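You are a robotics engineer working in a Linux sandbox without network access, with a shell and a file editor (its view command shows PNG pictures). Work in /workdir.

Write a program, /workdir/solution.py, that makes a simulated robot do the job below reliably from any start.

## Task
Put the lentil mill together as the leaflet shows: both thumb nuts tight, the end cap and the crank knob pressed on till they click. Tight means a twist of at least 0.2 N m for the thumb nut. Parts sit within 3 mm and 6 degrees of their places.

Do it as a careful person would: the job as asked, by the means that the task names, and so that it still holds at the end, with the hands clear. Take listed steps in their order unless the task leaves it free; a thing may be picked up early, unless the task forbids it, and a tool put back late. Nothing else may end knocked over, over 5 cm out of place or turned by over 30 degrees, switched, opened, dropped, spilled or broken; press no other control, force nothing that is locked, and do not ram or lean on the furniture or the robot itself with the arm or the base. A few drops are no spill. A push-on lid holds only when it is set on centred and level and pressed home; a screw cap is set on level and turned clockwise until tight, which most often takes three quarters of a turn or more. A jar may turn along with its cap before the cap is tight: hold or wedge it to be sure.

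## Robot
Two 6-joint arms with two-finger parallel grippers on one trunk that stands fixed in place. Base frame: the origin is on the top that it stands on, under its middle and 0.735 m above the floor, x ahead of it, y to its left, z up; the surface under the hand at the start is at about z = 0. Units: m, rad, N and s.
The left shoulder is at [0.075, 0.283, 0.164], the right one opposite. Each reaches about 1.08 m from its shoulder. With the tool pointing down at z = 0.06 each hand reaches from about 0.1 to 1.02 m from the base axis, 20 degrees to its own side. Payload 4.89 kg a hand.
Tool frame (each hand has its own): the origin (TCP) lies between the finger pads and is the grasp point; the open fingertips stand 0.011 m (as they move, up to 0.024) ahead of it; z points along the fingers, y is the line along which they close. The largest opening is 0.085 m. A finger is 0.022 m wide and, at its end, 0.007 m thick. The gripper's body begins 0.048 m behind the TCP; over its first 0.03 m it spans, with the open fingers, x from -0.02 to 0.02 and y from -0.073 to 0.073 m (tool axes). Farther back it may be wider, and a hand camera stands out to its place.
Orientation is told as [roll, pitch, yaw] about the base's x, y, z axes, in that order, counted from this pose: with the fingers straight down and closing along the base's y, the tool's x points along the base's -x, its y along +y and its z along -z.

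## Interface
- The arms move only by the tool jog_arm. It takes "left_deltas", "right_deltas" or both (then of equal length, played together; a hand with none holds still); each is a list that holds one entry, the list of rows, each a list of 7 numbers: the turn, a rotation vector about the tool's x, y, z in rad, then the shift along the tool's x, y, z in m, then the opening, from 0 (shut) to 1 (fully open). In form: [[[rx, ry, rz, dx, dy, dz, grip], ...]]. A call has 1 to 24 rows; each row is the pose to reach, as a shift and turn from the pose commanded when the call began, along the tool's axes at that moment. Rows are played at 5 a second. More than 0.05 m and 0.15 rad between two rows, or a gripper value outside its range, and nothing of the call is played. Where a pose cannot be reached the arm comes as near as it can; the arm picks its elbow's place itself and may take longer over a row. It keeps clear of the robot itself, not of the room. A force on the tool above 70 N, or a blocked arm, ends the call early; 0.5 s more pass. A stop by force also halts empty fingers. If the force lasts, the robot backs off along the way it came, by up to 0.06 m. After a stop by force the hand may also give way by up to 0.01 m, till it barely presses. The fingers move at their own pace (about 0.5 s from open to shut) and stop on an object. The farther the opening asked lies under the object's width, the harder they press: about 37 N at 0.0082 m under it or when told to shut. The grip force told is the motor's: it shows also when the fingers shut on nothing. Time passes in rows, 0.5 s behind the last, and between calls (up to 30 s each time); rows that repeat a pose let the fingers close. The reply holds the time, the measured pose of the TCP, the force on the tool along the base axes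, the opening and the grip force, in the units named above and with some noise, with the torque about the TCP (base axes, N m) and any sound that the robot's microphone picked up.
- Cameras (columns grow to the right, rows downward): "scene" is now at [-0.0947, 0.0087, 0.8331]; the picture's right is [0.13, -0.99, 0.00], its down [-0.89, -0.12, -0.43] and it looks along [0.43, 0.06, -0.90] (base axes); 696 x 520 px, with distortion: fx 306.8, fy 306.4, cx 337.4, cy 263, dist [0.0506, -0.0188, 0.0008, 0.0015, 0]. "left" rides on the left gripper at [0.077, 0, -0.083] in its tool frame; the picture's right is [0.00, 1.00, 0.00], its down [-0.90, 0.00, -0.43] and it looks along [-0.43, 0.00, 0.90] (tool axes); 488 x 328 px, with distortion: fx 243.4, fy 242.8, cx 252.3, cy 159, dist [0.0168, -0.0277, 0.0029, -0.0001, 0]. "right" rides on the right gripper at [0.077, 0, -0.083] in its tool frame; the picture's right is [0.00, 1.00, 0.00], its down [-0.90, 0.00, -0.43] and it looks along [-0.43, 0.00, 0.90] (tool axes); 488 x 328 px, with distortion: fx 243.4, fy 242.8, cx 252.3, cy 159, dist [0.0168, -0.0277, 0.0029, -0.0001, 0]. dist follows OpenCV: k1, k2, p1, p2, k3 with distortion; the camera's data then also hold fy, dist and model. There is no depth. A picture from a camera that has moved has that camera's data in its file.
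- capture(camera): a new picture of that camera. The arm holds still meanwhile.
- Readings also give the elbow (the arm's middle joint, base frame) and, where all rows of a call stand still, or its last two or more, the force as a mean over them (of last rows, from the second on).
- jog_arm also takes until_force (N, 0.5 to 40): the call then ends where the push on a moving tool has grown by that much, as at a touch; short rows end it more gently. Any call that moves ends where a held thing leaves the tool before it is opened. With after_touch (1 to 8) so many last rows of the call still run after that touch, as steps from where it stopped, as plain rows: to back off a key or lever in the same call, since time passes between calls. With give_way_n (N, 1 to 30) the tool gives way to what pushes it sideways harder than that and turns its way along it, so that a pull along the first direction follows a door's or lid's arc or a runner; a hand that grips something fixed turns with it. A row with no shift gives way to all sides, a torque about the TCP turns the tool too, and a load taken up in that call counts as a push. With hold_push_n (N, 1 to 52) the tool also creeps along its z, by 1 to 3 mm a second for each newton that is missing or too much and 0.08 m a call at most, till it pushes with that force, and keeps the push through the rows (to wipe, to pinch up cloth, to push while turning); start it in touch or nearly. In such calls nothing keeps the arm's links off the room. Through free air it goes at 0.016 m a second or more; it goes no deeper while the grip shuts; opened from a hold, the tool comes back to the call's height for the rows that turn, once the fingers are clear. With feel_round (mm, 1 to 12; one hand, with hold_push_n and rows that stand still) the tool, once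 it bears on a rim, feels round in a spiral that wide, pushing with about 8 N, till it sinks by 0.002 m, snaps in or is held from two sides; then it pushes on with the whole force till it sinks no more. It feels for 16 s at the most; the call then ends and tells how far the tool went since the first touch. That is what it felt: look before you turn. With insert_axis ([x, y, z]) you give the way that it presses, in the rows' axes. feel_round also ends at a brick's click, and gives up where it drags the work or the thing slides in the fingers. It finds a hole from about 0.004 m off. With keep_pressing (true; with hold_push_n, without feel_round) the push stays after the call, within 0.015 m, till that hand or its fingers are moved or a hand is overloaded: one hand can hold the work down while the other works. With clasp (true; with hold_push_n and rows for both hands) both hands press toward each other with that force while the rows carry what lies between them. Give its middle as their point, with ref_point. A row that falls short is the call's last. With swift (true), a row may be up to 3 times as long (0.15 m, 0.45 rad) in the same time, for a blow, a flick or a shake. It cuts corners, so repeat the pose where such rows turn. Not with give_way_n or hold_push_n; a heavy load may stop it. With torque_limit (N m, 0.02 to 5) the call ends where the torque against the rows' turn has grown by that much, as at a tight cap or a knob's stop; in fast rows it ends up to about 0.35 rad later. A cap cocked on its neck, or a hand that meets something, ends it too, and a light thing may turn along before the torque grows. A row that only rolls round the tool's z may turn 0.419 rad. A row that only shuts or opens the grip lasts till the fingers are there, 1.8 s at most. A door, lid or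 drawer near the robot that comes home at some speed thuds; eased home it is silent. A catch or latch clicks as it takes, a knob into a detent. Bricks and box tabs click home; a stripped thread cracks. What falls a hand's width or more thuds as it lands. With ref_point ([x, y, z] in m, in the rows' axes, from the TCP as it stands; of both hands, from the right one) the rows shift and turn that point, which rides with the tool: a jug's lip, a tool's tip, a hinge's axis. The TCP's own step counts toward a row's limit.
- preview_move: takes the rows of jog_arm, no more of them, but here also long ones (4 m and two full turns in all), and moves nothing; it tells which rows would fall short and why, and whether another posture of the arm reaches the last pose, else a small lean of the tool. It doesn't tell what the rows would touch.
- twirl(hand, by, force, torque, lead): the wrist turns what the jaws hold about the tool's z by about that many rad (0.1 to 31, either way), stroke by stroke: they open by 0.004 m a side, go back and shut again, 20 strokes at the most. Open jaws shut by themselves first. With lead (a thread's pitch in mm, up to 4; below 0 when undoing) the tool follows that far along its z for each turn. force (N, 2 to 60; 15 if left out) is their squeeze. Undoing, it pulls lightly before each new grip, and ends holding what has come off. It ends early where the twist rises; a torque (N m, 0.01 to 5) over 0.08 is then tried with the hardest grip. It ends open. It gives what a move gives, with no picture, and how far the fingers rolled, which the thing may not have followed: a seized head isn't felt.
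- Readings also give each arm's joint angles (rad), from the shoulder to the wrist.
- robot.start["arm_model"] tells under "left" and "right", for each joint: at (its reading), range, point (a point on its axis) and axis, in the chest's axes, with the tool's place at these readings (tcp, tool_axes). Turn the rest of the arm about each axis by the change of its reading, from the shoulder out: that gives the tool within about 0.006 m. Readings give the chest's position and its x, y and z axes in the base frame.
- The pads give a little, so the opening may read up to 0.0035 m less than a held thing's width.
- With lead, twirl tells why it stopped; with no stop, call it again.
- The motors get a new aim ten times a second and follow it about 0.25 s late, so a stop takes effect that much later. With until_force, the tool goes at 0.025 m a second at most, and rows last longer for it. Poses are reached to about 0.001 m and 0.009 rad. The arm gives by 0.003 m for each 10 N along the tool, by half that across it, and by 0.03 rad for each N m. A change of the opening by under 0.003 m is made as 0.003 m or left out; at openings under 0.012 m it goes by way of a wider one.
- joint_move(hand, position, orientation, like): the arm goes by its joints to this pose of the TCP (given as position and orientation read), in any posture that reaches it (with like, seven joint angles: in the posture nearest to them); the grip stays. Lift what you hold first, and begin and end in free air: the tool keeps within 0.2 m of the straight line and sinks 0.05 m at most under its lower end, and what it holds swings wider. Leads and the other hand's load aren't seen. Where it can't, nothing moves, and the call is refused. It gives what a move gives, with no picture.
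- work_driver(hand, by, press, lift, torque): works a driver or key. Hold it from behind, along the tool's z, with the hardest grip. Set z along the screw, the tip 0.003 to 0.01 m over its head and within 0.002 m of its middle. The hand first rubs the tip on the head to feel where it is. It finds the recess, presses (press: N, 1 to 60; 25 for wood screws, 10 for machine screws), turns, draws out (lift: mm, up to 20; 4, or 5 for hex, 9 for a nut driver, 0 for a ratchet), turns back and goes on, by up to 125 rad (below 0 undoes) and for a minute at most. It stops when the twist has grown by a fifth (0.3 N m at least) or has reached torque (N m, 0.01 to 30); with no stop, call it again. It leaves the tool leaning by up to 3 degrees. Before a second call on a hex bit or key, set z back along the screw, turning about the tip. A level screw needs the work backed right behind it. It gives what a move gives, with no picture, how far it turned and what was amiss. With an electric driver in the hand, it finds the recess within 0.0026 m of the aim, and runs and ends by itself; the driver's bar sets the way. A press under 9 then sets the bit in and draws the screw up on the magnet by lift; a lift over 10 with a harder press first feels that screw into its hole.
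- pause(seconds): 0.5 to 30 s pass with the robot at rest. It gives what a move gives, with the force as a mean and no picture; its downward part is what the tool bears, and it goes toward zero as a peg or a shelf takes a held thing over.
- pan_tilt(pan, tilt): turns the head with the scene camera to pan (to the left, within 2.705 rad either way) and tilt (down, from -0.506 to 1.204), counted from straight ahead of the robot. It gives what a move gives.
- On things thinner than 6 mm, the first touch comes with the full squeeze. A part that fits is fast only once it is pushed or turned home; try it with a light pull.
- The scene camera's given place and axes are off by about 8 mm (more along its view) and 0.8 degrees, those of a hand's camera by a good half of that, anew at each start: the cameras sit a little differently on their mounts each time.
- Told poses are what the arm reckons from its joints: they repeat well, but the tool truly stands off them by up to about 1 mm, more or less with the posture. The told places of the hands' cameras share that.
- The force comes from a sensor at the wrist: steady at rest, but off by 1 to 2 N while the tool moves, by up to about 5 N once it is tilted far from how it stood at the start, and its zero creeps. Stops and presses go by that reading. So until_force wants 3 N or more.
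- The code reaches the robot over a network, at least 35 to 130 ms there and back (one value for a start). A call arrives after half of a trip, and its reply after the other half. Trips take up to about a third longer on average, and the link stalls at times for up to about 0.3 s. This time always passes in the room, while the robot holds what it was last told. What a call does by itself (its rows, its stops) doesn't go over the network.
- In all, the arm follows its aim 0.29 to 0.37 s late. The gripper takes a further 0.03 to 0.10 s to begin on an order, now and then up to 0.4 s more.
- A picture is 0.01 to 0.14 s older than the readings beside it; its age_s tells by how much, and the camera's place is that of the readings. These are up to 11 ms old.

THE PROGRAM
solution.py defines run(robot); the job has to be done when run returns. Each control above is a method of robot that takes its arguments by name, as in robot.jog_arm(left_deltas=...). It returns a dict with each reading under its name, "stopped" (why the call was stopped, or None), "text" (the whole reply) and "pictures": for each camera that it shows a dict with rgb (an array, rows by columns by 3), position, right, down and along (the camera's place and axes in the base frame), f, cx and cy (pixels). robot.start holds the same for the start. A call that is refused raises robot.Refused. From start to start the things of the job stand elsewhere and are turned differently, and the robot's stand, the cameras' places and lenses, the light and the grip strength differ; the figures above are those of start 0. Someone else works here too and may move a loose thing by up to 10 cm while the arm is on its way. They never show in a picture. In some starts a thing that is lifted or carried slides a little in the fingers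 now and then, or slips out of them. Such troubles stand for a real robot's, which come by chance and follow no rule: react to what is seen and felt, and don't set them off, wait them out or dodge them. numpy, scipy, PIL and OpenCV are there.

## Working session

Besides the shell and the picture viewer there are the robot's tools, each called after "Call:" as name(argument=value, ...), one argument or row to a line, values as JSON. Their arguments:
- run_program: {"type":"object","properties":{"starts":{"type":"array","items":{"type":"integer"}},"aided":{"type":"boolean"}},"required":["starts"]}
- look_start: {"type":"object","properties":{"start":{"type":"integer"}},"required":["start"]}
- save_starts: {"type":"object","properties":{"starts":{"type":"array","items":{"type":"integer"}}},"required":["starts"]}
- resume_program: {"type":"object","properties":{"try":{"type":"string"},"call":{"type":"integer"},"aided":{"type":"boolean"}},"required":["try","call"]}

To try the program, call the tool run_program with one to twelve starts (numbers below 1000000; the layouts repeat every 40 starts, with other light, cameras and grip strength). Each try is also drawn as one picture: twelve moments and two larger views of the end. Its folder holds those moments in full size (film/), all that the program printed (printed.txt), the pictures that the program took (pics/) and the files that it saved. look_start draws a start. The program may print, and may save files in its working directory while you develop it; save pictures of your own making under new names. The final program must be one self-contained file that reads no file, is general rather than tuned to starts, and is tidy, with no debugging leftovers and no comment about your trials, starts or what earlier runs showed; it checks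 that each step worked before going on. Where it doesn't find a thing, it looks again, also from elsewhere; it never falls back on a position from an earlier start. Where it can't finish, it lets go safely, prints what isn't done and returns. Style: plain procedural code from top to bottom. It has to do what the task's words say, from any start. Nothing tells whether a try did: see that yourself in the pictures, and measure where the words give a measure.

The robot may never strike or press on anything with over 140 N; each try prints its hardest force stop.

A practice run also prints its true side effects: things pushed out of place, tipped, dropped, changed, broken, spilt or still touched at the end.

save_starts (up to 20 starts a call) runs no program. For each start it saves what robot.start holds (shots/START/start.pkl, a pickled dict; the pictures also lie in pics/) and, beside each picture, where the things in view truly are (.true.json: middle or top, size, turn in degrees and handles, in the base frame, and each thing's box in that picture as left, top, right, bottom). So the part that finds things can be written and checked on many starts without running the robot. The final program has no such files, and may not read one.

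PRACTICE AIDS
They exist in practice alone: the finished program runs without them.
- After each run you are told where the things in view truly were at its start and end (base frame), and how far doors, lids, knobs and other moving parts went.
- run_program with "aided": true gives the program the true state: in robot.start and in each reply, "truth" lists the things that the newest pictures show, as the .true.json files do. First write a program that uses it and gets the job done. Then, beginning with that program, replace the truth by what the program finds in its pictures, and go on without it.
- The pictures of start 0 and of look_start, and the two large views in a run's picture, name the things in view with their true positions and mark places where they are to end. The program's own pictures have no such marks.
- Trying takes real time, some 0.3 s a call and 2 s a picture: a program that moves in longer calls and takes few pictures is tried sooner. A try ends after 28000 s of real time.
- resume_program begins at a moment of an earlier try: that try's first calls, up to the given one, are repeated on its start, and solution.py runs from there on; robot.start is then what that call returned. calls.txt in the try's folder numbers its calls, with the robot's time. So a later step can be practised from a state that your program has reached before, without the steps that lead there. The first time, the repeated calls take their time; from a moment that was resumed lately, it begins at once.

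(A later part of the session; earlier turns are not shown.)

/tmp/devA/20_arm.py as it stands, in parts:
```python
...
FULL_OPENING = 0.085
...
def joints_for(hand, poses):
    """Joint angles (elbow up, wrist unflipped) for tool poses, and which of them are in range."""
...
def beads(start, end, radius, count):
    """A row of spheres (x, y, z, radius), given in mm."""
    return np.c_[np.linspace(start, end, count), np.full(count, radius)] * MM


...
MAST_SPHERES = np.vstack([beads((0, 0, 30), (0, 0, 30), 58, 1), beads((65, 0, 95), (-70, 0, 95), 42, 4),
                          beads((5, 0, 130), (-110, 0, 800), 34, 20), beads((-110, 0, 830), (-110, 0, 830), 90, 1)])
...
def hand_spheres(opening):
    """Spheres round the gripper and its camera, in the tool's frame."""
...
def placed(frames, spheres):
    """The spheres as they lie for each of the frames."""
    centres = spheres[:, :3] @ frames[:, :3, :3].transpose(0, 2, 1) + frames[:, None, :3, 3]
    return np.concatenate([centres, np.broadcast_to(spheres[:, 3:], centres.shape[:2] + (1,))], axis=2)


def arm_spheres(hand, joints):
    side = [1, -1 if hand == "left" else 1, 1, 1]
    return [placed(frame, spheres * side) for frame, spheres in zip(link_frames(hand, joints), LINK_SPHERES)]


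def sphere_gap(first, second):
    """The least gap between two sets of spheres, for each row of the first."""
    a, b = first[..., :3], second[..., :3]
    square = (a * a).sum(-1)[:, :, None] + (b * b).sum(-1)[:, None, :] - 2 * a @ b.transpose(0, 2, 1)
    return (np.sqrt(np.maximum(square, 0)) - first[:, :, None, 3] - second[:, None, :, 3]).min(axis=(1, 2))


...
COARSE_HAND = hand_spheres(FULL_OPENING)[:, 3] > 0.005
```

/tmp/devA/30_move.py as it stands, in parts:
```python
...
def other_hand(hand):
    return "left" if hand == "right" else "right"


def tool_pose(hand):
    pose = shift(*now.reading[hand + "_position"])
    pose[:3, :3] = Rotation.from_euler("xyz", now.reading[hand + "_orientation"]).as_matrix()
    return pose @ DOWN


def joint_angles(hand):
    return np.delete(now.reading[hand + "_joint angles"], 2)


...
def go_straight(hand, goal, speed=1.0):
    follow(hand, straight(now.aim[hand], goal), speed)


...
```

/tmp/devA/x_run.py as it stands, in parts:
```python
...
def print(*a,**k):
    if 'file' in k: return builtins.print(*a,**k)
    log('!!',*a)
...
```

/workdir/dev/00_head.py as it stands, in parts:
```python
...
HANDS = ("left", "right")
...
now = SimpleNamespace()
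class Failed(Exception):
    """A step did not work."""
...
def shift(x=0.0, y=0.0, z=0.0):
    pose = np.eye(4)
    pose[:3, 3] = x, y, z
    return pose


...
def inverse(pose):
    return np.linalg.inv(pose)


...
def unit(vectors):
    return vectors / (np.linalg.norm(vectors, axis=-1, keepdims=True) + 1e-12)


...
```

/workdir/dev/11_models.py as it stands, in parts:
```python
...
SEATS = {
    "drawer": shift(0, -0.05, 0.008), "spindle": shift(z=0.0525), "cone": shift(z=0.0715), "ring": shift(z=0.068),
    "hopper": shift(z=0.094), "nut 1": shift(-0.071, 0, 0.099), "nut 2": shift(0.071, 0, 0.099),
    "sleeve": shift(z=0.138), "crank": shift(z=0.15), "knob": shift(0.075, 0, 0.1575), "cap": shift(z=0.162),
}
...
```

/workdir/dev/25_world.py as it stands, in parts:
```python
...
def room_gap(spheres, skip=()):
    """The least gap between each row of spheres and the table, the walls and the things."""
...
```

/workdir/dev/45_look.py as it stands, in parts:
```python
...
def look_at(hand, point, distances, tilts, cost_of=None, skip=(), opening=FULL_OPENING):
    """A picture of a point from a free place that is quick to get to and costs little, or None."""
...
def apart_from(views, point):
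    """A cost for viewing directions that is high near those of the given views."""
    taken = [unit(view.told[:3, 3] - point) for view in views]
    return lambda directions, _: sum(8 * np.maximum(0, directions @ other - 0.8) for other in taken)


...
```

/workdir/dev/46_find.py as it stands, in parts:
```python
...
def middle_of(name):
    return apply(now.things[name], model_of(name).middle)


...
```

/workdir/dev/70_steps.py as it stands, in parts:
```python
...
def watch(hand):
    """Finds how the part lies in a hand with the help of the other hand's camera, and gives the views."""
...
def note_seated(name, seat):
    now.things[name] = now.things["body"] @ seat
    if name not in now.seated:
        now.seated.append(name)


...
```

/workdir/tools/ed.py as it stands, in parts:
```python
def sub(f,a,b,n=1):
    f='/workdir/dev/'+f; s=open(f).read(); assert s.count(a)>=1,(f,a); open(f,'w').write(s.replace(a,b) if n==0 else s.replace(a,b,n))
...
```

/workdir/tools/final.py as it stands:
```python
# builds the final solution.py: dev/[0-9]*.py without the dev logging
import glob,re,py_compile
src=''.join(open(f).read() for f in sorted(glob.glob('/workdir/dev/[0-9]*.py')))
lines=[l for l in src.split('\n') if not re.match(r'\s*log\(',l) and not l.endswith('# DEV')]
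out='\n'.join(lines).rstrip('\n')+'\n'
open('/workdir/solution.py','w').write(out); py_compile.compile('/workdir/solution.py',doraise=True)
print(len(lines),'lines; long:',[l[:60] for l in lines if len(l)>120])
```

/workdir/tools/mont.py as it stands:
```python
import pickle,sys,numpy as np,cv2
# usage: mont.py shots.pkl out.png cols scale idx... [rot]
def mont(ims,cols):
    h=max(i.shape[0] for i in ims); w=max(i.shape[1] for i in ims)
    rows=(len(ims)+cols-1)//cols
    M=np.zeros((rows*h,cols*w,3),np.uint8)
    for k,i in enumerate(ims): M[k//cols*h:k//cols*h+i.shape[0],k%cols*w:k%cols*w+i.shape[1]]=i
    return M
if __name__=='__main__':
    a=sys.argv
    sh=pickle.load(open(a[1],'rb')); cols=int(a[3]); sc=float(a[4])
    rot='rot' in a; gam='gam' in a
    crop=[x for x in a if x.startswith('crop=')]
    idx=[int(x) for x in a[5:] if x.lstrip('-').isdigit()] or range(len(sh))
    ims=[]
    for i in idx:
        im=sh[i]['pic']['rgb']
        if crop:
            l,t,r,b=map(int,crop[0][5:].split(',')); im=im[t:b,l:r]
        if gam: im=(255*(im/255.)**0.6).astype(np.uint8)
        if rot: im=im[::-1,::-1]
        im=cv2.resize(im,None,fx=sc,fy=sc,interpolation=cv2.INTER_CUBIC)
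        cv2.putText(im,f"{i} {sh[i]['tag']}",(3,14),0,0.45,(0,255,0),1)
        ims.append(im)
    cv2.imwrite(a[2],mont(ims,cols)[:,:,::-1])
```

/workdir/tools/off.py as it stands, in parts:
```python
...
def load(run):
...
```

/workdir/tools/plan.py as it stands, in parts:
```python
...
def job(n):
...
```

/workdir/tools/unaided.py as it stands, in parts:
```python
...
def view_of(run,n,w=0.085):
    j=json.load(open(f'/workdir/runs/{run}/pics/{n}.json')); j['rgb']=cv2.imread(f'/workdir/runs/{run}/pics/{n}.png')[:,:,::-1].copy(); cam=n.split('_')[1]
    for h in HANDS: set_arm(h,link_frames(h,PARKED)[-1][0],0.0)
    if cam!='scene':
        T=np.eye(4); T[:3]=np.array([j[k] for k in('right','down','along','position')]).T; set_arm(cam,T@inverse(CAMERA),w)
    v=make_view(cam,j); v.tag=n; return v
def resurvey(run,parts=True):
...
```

View /workdir/runs/037_start217/film.png

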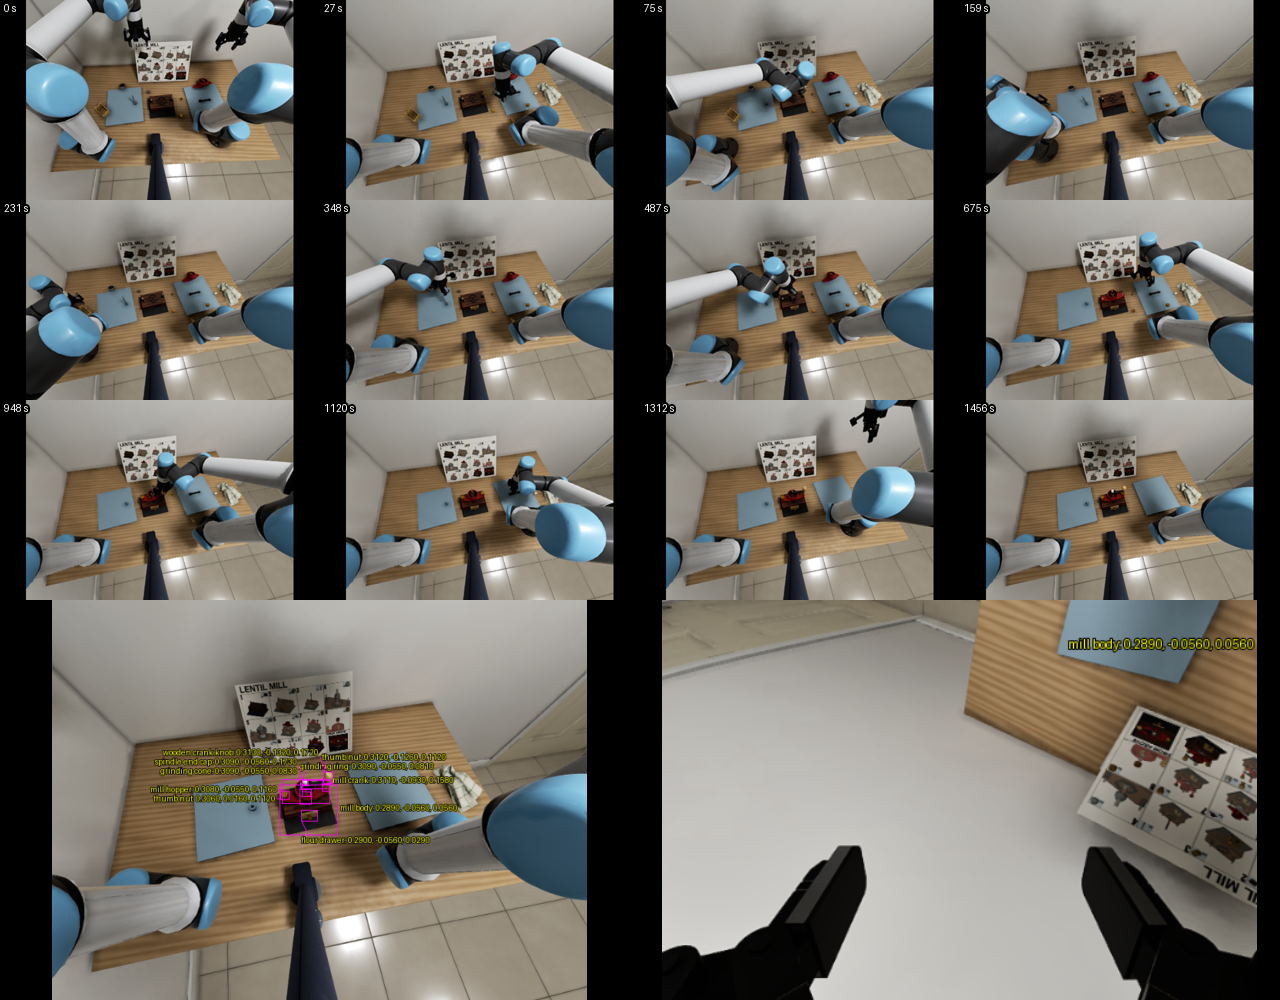

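```bash
cd /workdir && sed -n 164,180p runs/037_start217/calls.txt | tr '\n' ';'; python3 - <<'E'
import cv2,sys,glob
sys.path.insert(0,'tools')
from mont import mont
P=sorted((f[:-4].split('/')[-1] for f in glob.glob('runs/037_start217/pics/*.png')),key=lambda n:int(n.split('_')[0]))[3:]
C=[int(l.split()[0]) for l in open('runs/037_start217/calls.txt') if 'capture' in l]
M=dict(zip(C,P)); print([(c,M[c]) for c in C if 150<c<245])
ims=[]
for c in (158,164,170,177,237):
    im=cv2.imread(f'runs/037_start217/pics/{M[c]}.png')[::-1,::-1].copy(); cv2.putText(im,f'{c} {M[c]}',(3,16),0,0.6,(255,0,255),2); ims.append(im)
ims.append(cv2.resize(cv2.imread('runs/037_start217/film/06_487s.png'),(488,328)))
cv2.imwrite('pics/a.png',mont(ims,3))
E
```

```text
164 479.4 s capture;165 482.0 s jog_arm;166 487.2 s jog_arm;167 492.3 s jog_arm;168 496.5 s jog_arm;169 497.4 s jog_arm;170 497.5 s capture;171 499.5 s preview_move;172 503.4 s jog_arm;173 507.1 s jog_arm;174 507.2 s preview_move;175 509.4 s jog_arm;176 511.1 s jog_arm;177 511.2 s capture;178 511.9 s preview_move;179 516.7 s jog_arm;180 519.8 s jog_arm;[(152, '184_left'), (154, '186_left'), (158, '191_left'), (164, '197_left'), (170, '204_left'), (177, '211_right'), (237, '274_left'), (240, '277_right'), (242, '280_right')]
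```

View /workdir/pics/a.png

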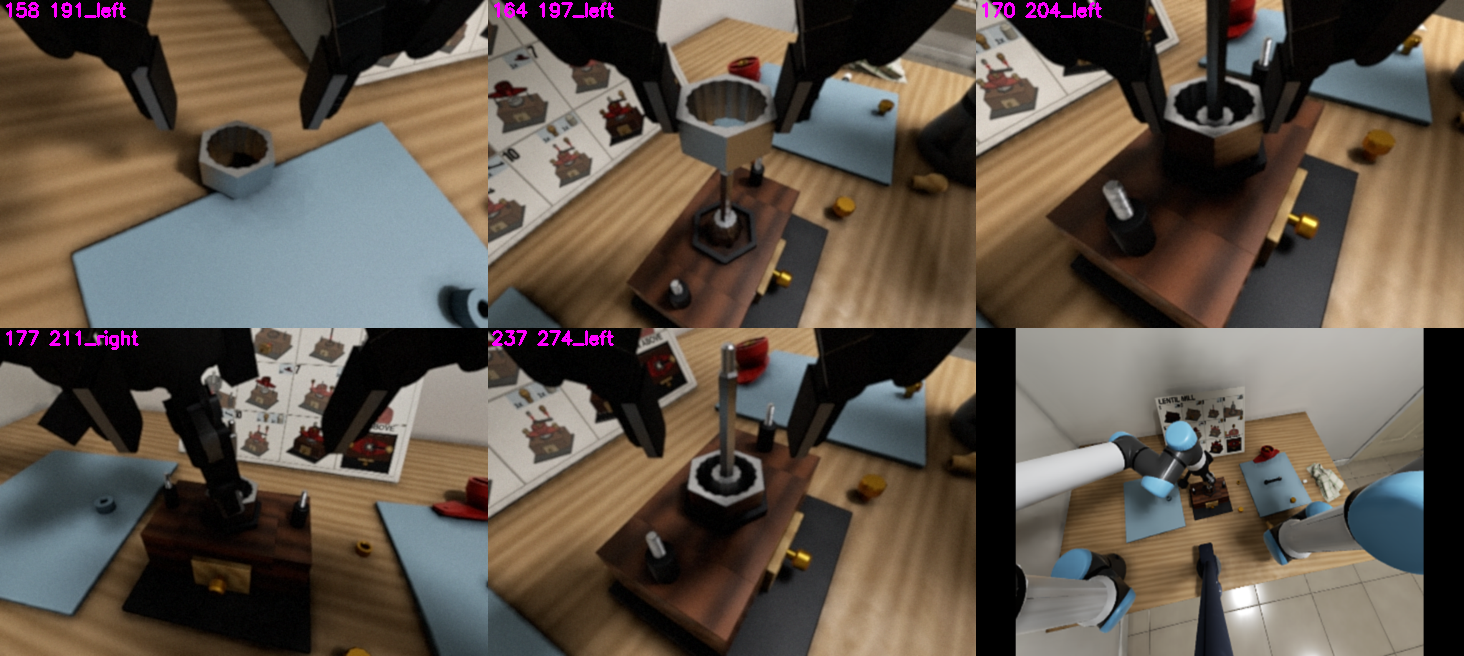

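```bash
cd /workdir && cat > /tmp/k.py <<'E'
exec(open('/workdir/tools/unaided.py').read())
R='037_start217'
try: vars(now).update(pickle.load(open('/tmp/now217.pkl','rb')))
except FileNotFoundError: resurvey(R); pickle.dump(vars(now),open('/tmp/now217.pkl','wb'))
log=lambda *a:None
for n in('drawer','spindle','cone'): note_seated(n,SEATS[n])
v2=view_of(R,'211_right'); T2=tool_pose('right'); print('second',T2[:3,3],T2[:3,2],joint_angles('right'))
v=view_of(R,'204_left',0.05); TL=tool_pose('left'); now.things['ring']=now.things['body']@shift(z=0.012)@SEATS['ring']
now.load['left']=SimpleNamespace(name='ring',in_hand=inverse(TL)@now.things['ring'],width=0.05,way_out=None); now.opening={'left':0.0,'right':0.0}; now.aim={h:tool_pose(h) for h in HANDS}; now.parked=set()
robot_agrees=lambda h,p:True
PATHS=[]
def follow(h,p,s=1): PATHS.append(p); raise Failed('x')
closing=TL[:3,1]; own=apart_from([v],middle_of('ring'))
look_at('right',middle_of('ring'),[0.18,0.22,0.26,0.3,0.36],[0.9,1.15,1.4],lambda ways,joints:3*np.abs(np.abs(ways@closing)-0.75)+own(ways,joints))
for p in PATHS[:3]:
    j=joints_for('right',p)[0]; print('goal',p[-1][:3,3],p[-1][:3,2],j[-1],len(p))
    turret,upper,fore,wrist,last=arm_spheres('right',j); gr=placed(p,hand_spheres(FULL_OPENING)[COARSE_HAND]); far=np.concatenate([wrist,last,gr],1)
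    oth=np.concatenate([*arm_spheres('left',joint_angles('left')[None]),placed(TL[None],hand_spheres(FULL_OPENING)[COARSE_HAND])],1)
    for nm,g in dict(gr_mast=sphere_gap(gr,MAST_SPHERES[None]),last_mast=sphere_gap(last,MAST_SPHERES[None]),wr_mast=sphere_gap(wrist,MAST_SPHERES[None]),own=sphere_gap(far,np.concatenate([turret,upper],1)),grfore=sphere_gap(gr,fore),other=sphere_gap(np.concatenate([fore,far],1),oth),room=room_gap(far)).items(): print('   %s %.0f@%d'%(nm,g.min()*1000,g.argmin()),end='')
    print()
E
time python3 /tmp/k.py
```

```text
second [ 0.22 -0.08  0.21] [ 0.43  0.11 -0.9 ] [ 0.96 -0.4   2.4   2.35  1.86  0.65]
goal [ 0.22 -0.06  0.17] [ 0.65 -0.   -0.76] [ 1.18 -0.11  2.42  2.62  2.21  1.08] 107
   gr_mast 49@97   last_mast 14@99   wr_mast 43@97   own 93@50   grfore 32@5   other 22@105   room 50@0
goal [ 0.21 -0.08  0.21] [ 0.42  0.11 -0.9 ] [ 0.97 -0.4   2.39  2.35  1.86  0.65] 73
   gr_mast 99@66   last_mast 103@66   wr_mast 114@69   own 139@72   grfore 33@5   other 32@72   room 50@0
goal [ 0.24 -0.13  0.21] [ 0.31  0.31 -0.9 ] [ 0.54 -0.67  2.52  2.3   1.46 -0.22] 57
   gr_mast 154@56   last_mast 204@56   wr_mast 197@56   own 99@56   grfore 43@0   other 32@56   room 50@0
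real	2m30.742s
user	2m35.918s
sys	0m3.700s
```

```bash
cd /workdir && cat >> /tmp/k.py <<'E'
for p in PATHS[:2]:
  for w in(0.0,0.085):
    A=placed(p,hand_spheres(w)); B=placed(TL[None],hand_spheres(0.05)); g=sphere_gap(A,B); print('opening',w,'true gap %.0f@%d'%(g.min()*1000,g.argmin()), 'room',room_gap(A).min()*1000)
E
python3 /tmp/k.py | tail -4; grep -n "COARSE_HAND\|robot_gap" dev/*.py | cut -c1-170
```

```text
opening 0.0 true gap -2@106 room 50.0
opening 0.085 true gap 22@105 room 50.0
opening 0.0 true gap 7@72 room 50.0
opening 0.085 true gap 29@72 room 50.0
dev/20_arm.py:109:def robot_gap(hand, joints, poses):
dev/20_arm.py:112:    gripper = placed(poses, hand_spheres(FULL_OPENING)[COARSE_HAND])
dev/20_arm.py:116:              placed(tool_pose(other)[None], hand_spheres(FULL_OPENING)[COARSE_HAND])]
dev/20_arm.py:124:COARSE_HAND = hand_spheres(FULL_OPENING)[:, 3] > 0.005
dev/25_world.py:93:        gap[fits] = np.minimum(robot_gap(hand, joints[fits], poses[fits]), room_gap(links, skip) - 0.015)
dev/x_prev.py:14:        g=robot_gap(h,q,T[None])[0]
```

```bash
cd /workdir && cat > tools/watches.py <<'E'
# whole job on the fake robot with watch() forced for every part: is there a view, and how near do the hands come?
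import sys; B_=sys.argv[1:]; sys.argv=sys.argv[:1]
import warnings; warnings.simplefilter('ignore')
exec(open('/workdir/tools/plan.py').read())
_slide,_follow,_watch=slide_in,follow,watch; GAP=[1]
def follow(hand,path,speed=1.0):
    o=other_hand(hand); w=lambda h:now.load[h].width if now.load[h] else now.opening[h]
    GAP[0]=min(GAP[0],sphere_gap(placed(path,hand_spheres(w(hand))),placed(tool_pose(o)[None],hand_spheres(w(o)))).min()); _follow(hand,path,speed)
def slide_in(hand,seat,way_out,views):
    g=_slide(hand,seat,way_out,views); name=now.load[hand].name; here=now.aim[hand]
    go_straight(hand,shift(*now.things['body'][:3,:3]@unit(way_out[:3,3])*0.012)@here); now.opening[other_hand(hand)]=0.0; GAP[0]=1
    n=len(watch(hand)); print('%s:%s'%(name[:3],'%.0f'%(GAP[0]*1000) if n==2 else 'NONE'),end=' '); go_straight(hand,here); return g
for n in [int(a) for a in B_[1:]][int(B_[0])::2]: job(n)
E
timeout 280 tools/two.sh tools/watches.py 17 3 12 8 | cut -c1-200
python3 - <<'E'
exec(open('tools/ed.py').read())
sub('20_arm.py','''def robot_gap(hand, joints, poses):''','''# The open gripper without its small spheres, and the space through which its fingertips shut.
OPEN_HAND = hand_spheres(FULL_OPENING)[hand_spheres(FULL_OPENING)[:, 3] > 0.005]
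FINGER_SWEEP = np.vstack([beads((0, 0, -15), (0, 0, 12), 17, 2), beads((0, -28, 7), (0, 28, 7), 17, 2)])


def robot_gap(hand, joints, poses):''')
sub('20_arm.py','''    gripper = placed(poses, hand_spheres(FULL_OPENING)[COARSE_HAND])''','''    gripper = placed(poses, OPEN_HAND)''')
sub('20_arm.py','''              placed(tool_pose(other)[None], hand_spheres(FULL_OPENING)[COARSE_HAND])]
    moving = np.concatenate([upper, fore, far_end], axis=1)''','''              placed(tool_pose(other)[None], np.vstack([OPEN_HAND, FINGER_SWEEP]))]
    moving = np.concatenate([upper, fore, far_end, placed(poses, FINGER_SWEEP)], axis=1)''')
sub('20_arm.py','''COARSE_HAND = hand_spheres(FULL_OPENING)[:, 3] > 0.005


''','')
E
echo ---; timeout 280 tools/two.sh tools/watches.py 17 3 12 8 | cut -c1-200; tail -22 dev/20_arm.py
```

```text
17: dra:27 spi:18 con:20 rin:-2 hop:14 nut:4 nut:36 sle:17 cra:48 kno:35 cap:35 81p 844/109s
12: start drawer: 'drawer'
start drawer: 'drawer'
start drawer: 'drawer'
start drawer: 'drawer'
start drawer: 'drawer'
start drawer: 'drawer'
start drawer: 'drawer'
start drawer: 'drawer'
FAILED 8p 84/2s
3: dra:10 spi:48 con:18 rin:11 hop:16 nut:23 nut:12 sle:21 cra:-5 [knob r 90>79] kno:48 cap:27 84p 900/111s
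8: dra:17 spi:17 con:27 rin:32 hop:13 nut:18 nut:29 sle:17 cra:-10 kno:31 cap:33 81p 856/62s
---
17: dra:62 spi:56 con:50 rin:44 hop:51 nut:28 nut:36 sle:28 cra:48 kno:35 cap:35 81p 836/108s
12: start drawer: 'drawer'
start drawer: 'drawer'
start drawer: 'drawer'
start drawer: 'drawer'
start drawer: 'drawer'
start drawer: 'drawer'
start drawer: 'drawer'
start drawer: 'drawer'
FAILED 8p 84/1s
3: dra:48 spi:48 con:27 rin:35 hop:49 nut:31 nut:32 sle:31 cra:55 [knob r 90>79] kno:48 cap:27 84p 902/116s
8: dra:54 spi:50 con:27 rin:32 hop:50 nut:28 nut:29 sle:44 cra:43 kno:31 cap:33 81p 852/64s


# The open gripper without its small spheres, and the space through which its fingertips shut.
OPEN_HAND = hand_spheres(FULL_OPENING)[hand_spheres(FULL_OPENING)[:, 3] > 0.005]
FINGER_SWEEP = np.vstack([beads((0, 0, -15), (0, 0, 12), 17, 2), beads((0, -28, 7), (0, 28, 7), 17, 2)])


def robot_gap(hand, joints, poses):
    """How far the arm stays from itself, from the mast and from the other arm."""
    turret, upper, fore, wrist, last = arm_spheres(hand, joints)
    gripper = placed(poses, OPEN_HAND)
    far_end = np.concatenate([wrist, last, gripper], axis=1)
    other = other_hand(hand)
    others = [*arm_spheres(other, joint_angles(other)[None]),
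              placed(tool_pose(other)[None], np.vstack([OPEN_HAND, FINGER_SWEEP]))]
    moving = np.concatenate([upper, fore, far_end, placed(poses, FINGER_SWEEP)], axis=1)
    return np.min([sphere_gap(far_end, np.concatenate([turret, upper], axis=1)) - 0.019,
                   sphere_gap(gripper, fore) - 0.018,
                   sphere_gap(moving, MAST_SPHERES[None]),
                   sphere_gap(moving, np.concatenate(others, axis=1)) - 0.02], axis=0)
```

```bash
cd /workdir && python3 tools/final.py && python3 tools/lint.py && python3 -c "import solution; print('ok')" && diff /tmp/sol_037.py solution.py; cp solution.py /tmp/sol_038.py
```

```text
2470 lines; long: []
set_aside unused pose
ok
406a407,411
> # The open gripper without its small spheres, and the space through which its fingertips shut.
> OPEN_HAND = hand_spheres(FULL_OPENING)[hand_spheres(FULL_OPENING)[:, 3] > 0.005]
> FINGER_SWEEP = np.vstack([beads((0, 0, -15), (0, 0, 12), 17, 2), beads((0, -28, 7), (0, 28, 7), 17, 2)])
> 
> 
410c415
<     gripper = placed(poses, hand_spheres(FULL_OPENING)[COARSE_HAND])
---
>     gripper = placed(poses, OPEN_HAND)
414,415c419,420
<               placed(tool_pose(other)[None], hand_spheres(FULL_OPENING)[COARSE_HAND])]
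<     moving = np.concatenate([upper, fore, far_end], axis=1)
---
>               placed(tool_pose(other)[None], np.vstack([OPEN_HAND, FINGER_SWEEP]))]
>     moving = np.concatenate([upper, fore, far_end, placed(poses, FINGER_SWEEP)], axis=1)
420,422d424
< 
< 
< COARSE_HAND = hand_spheres(FULL_OPENING)[:, 3] > 0.005
```

```bash
cd /workdir && cmp solution.py /tmp/sol_038.py && echo same && python3 -c "import solution" && wc -l solution.py && free -m
```

```text
same
2469 solution.py
               total        used        free      shared  buff/cache   available
Mem:            3984         385        3487          13         352        3599
Swap:              0           0           0
```

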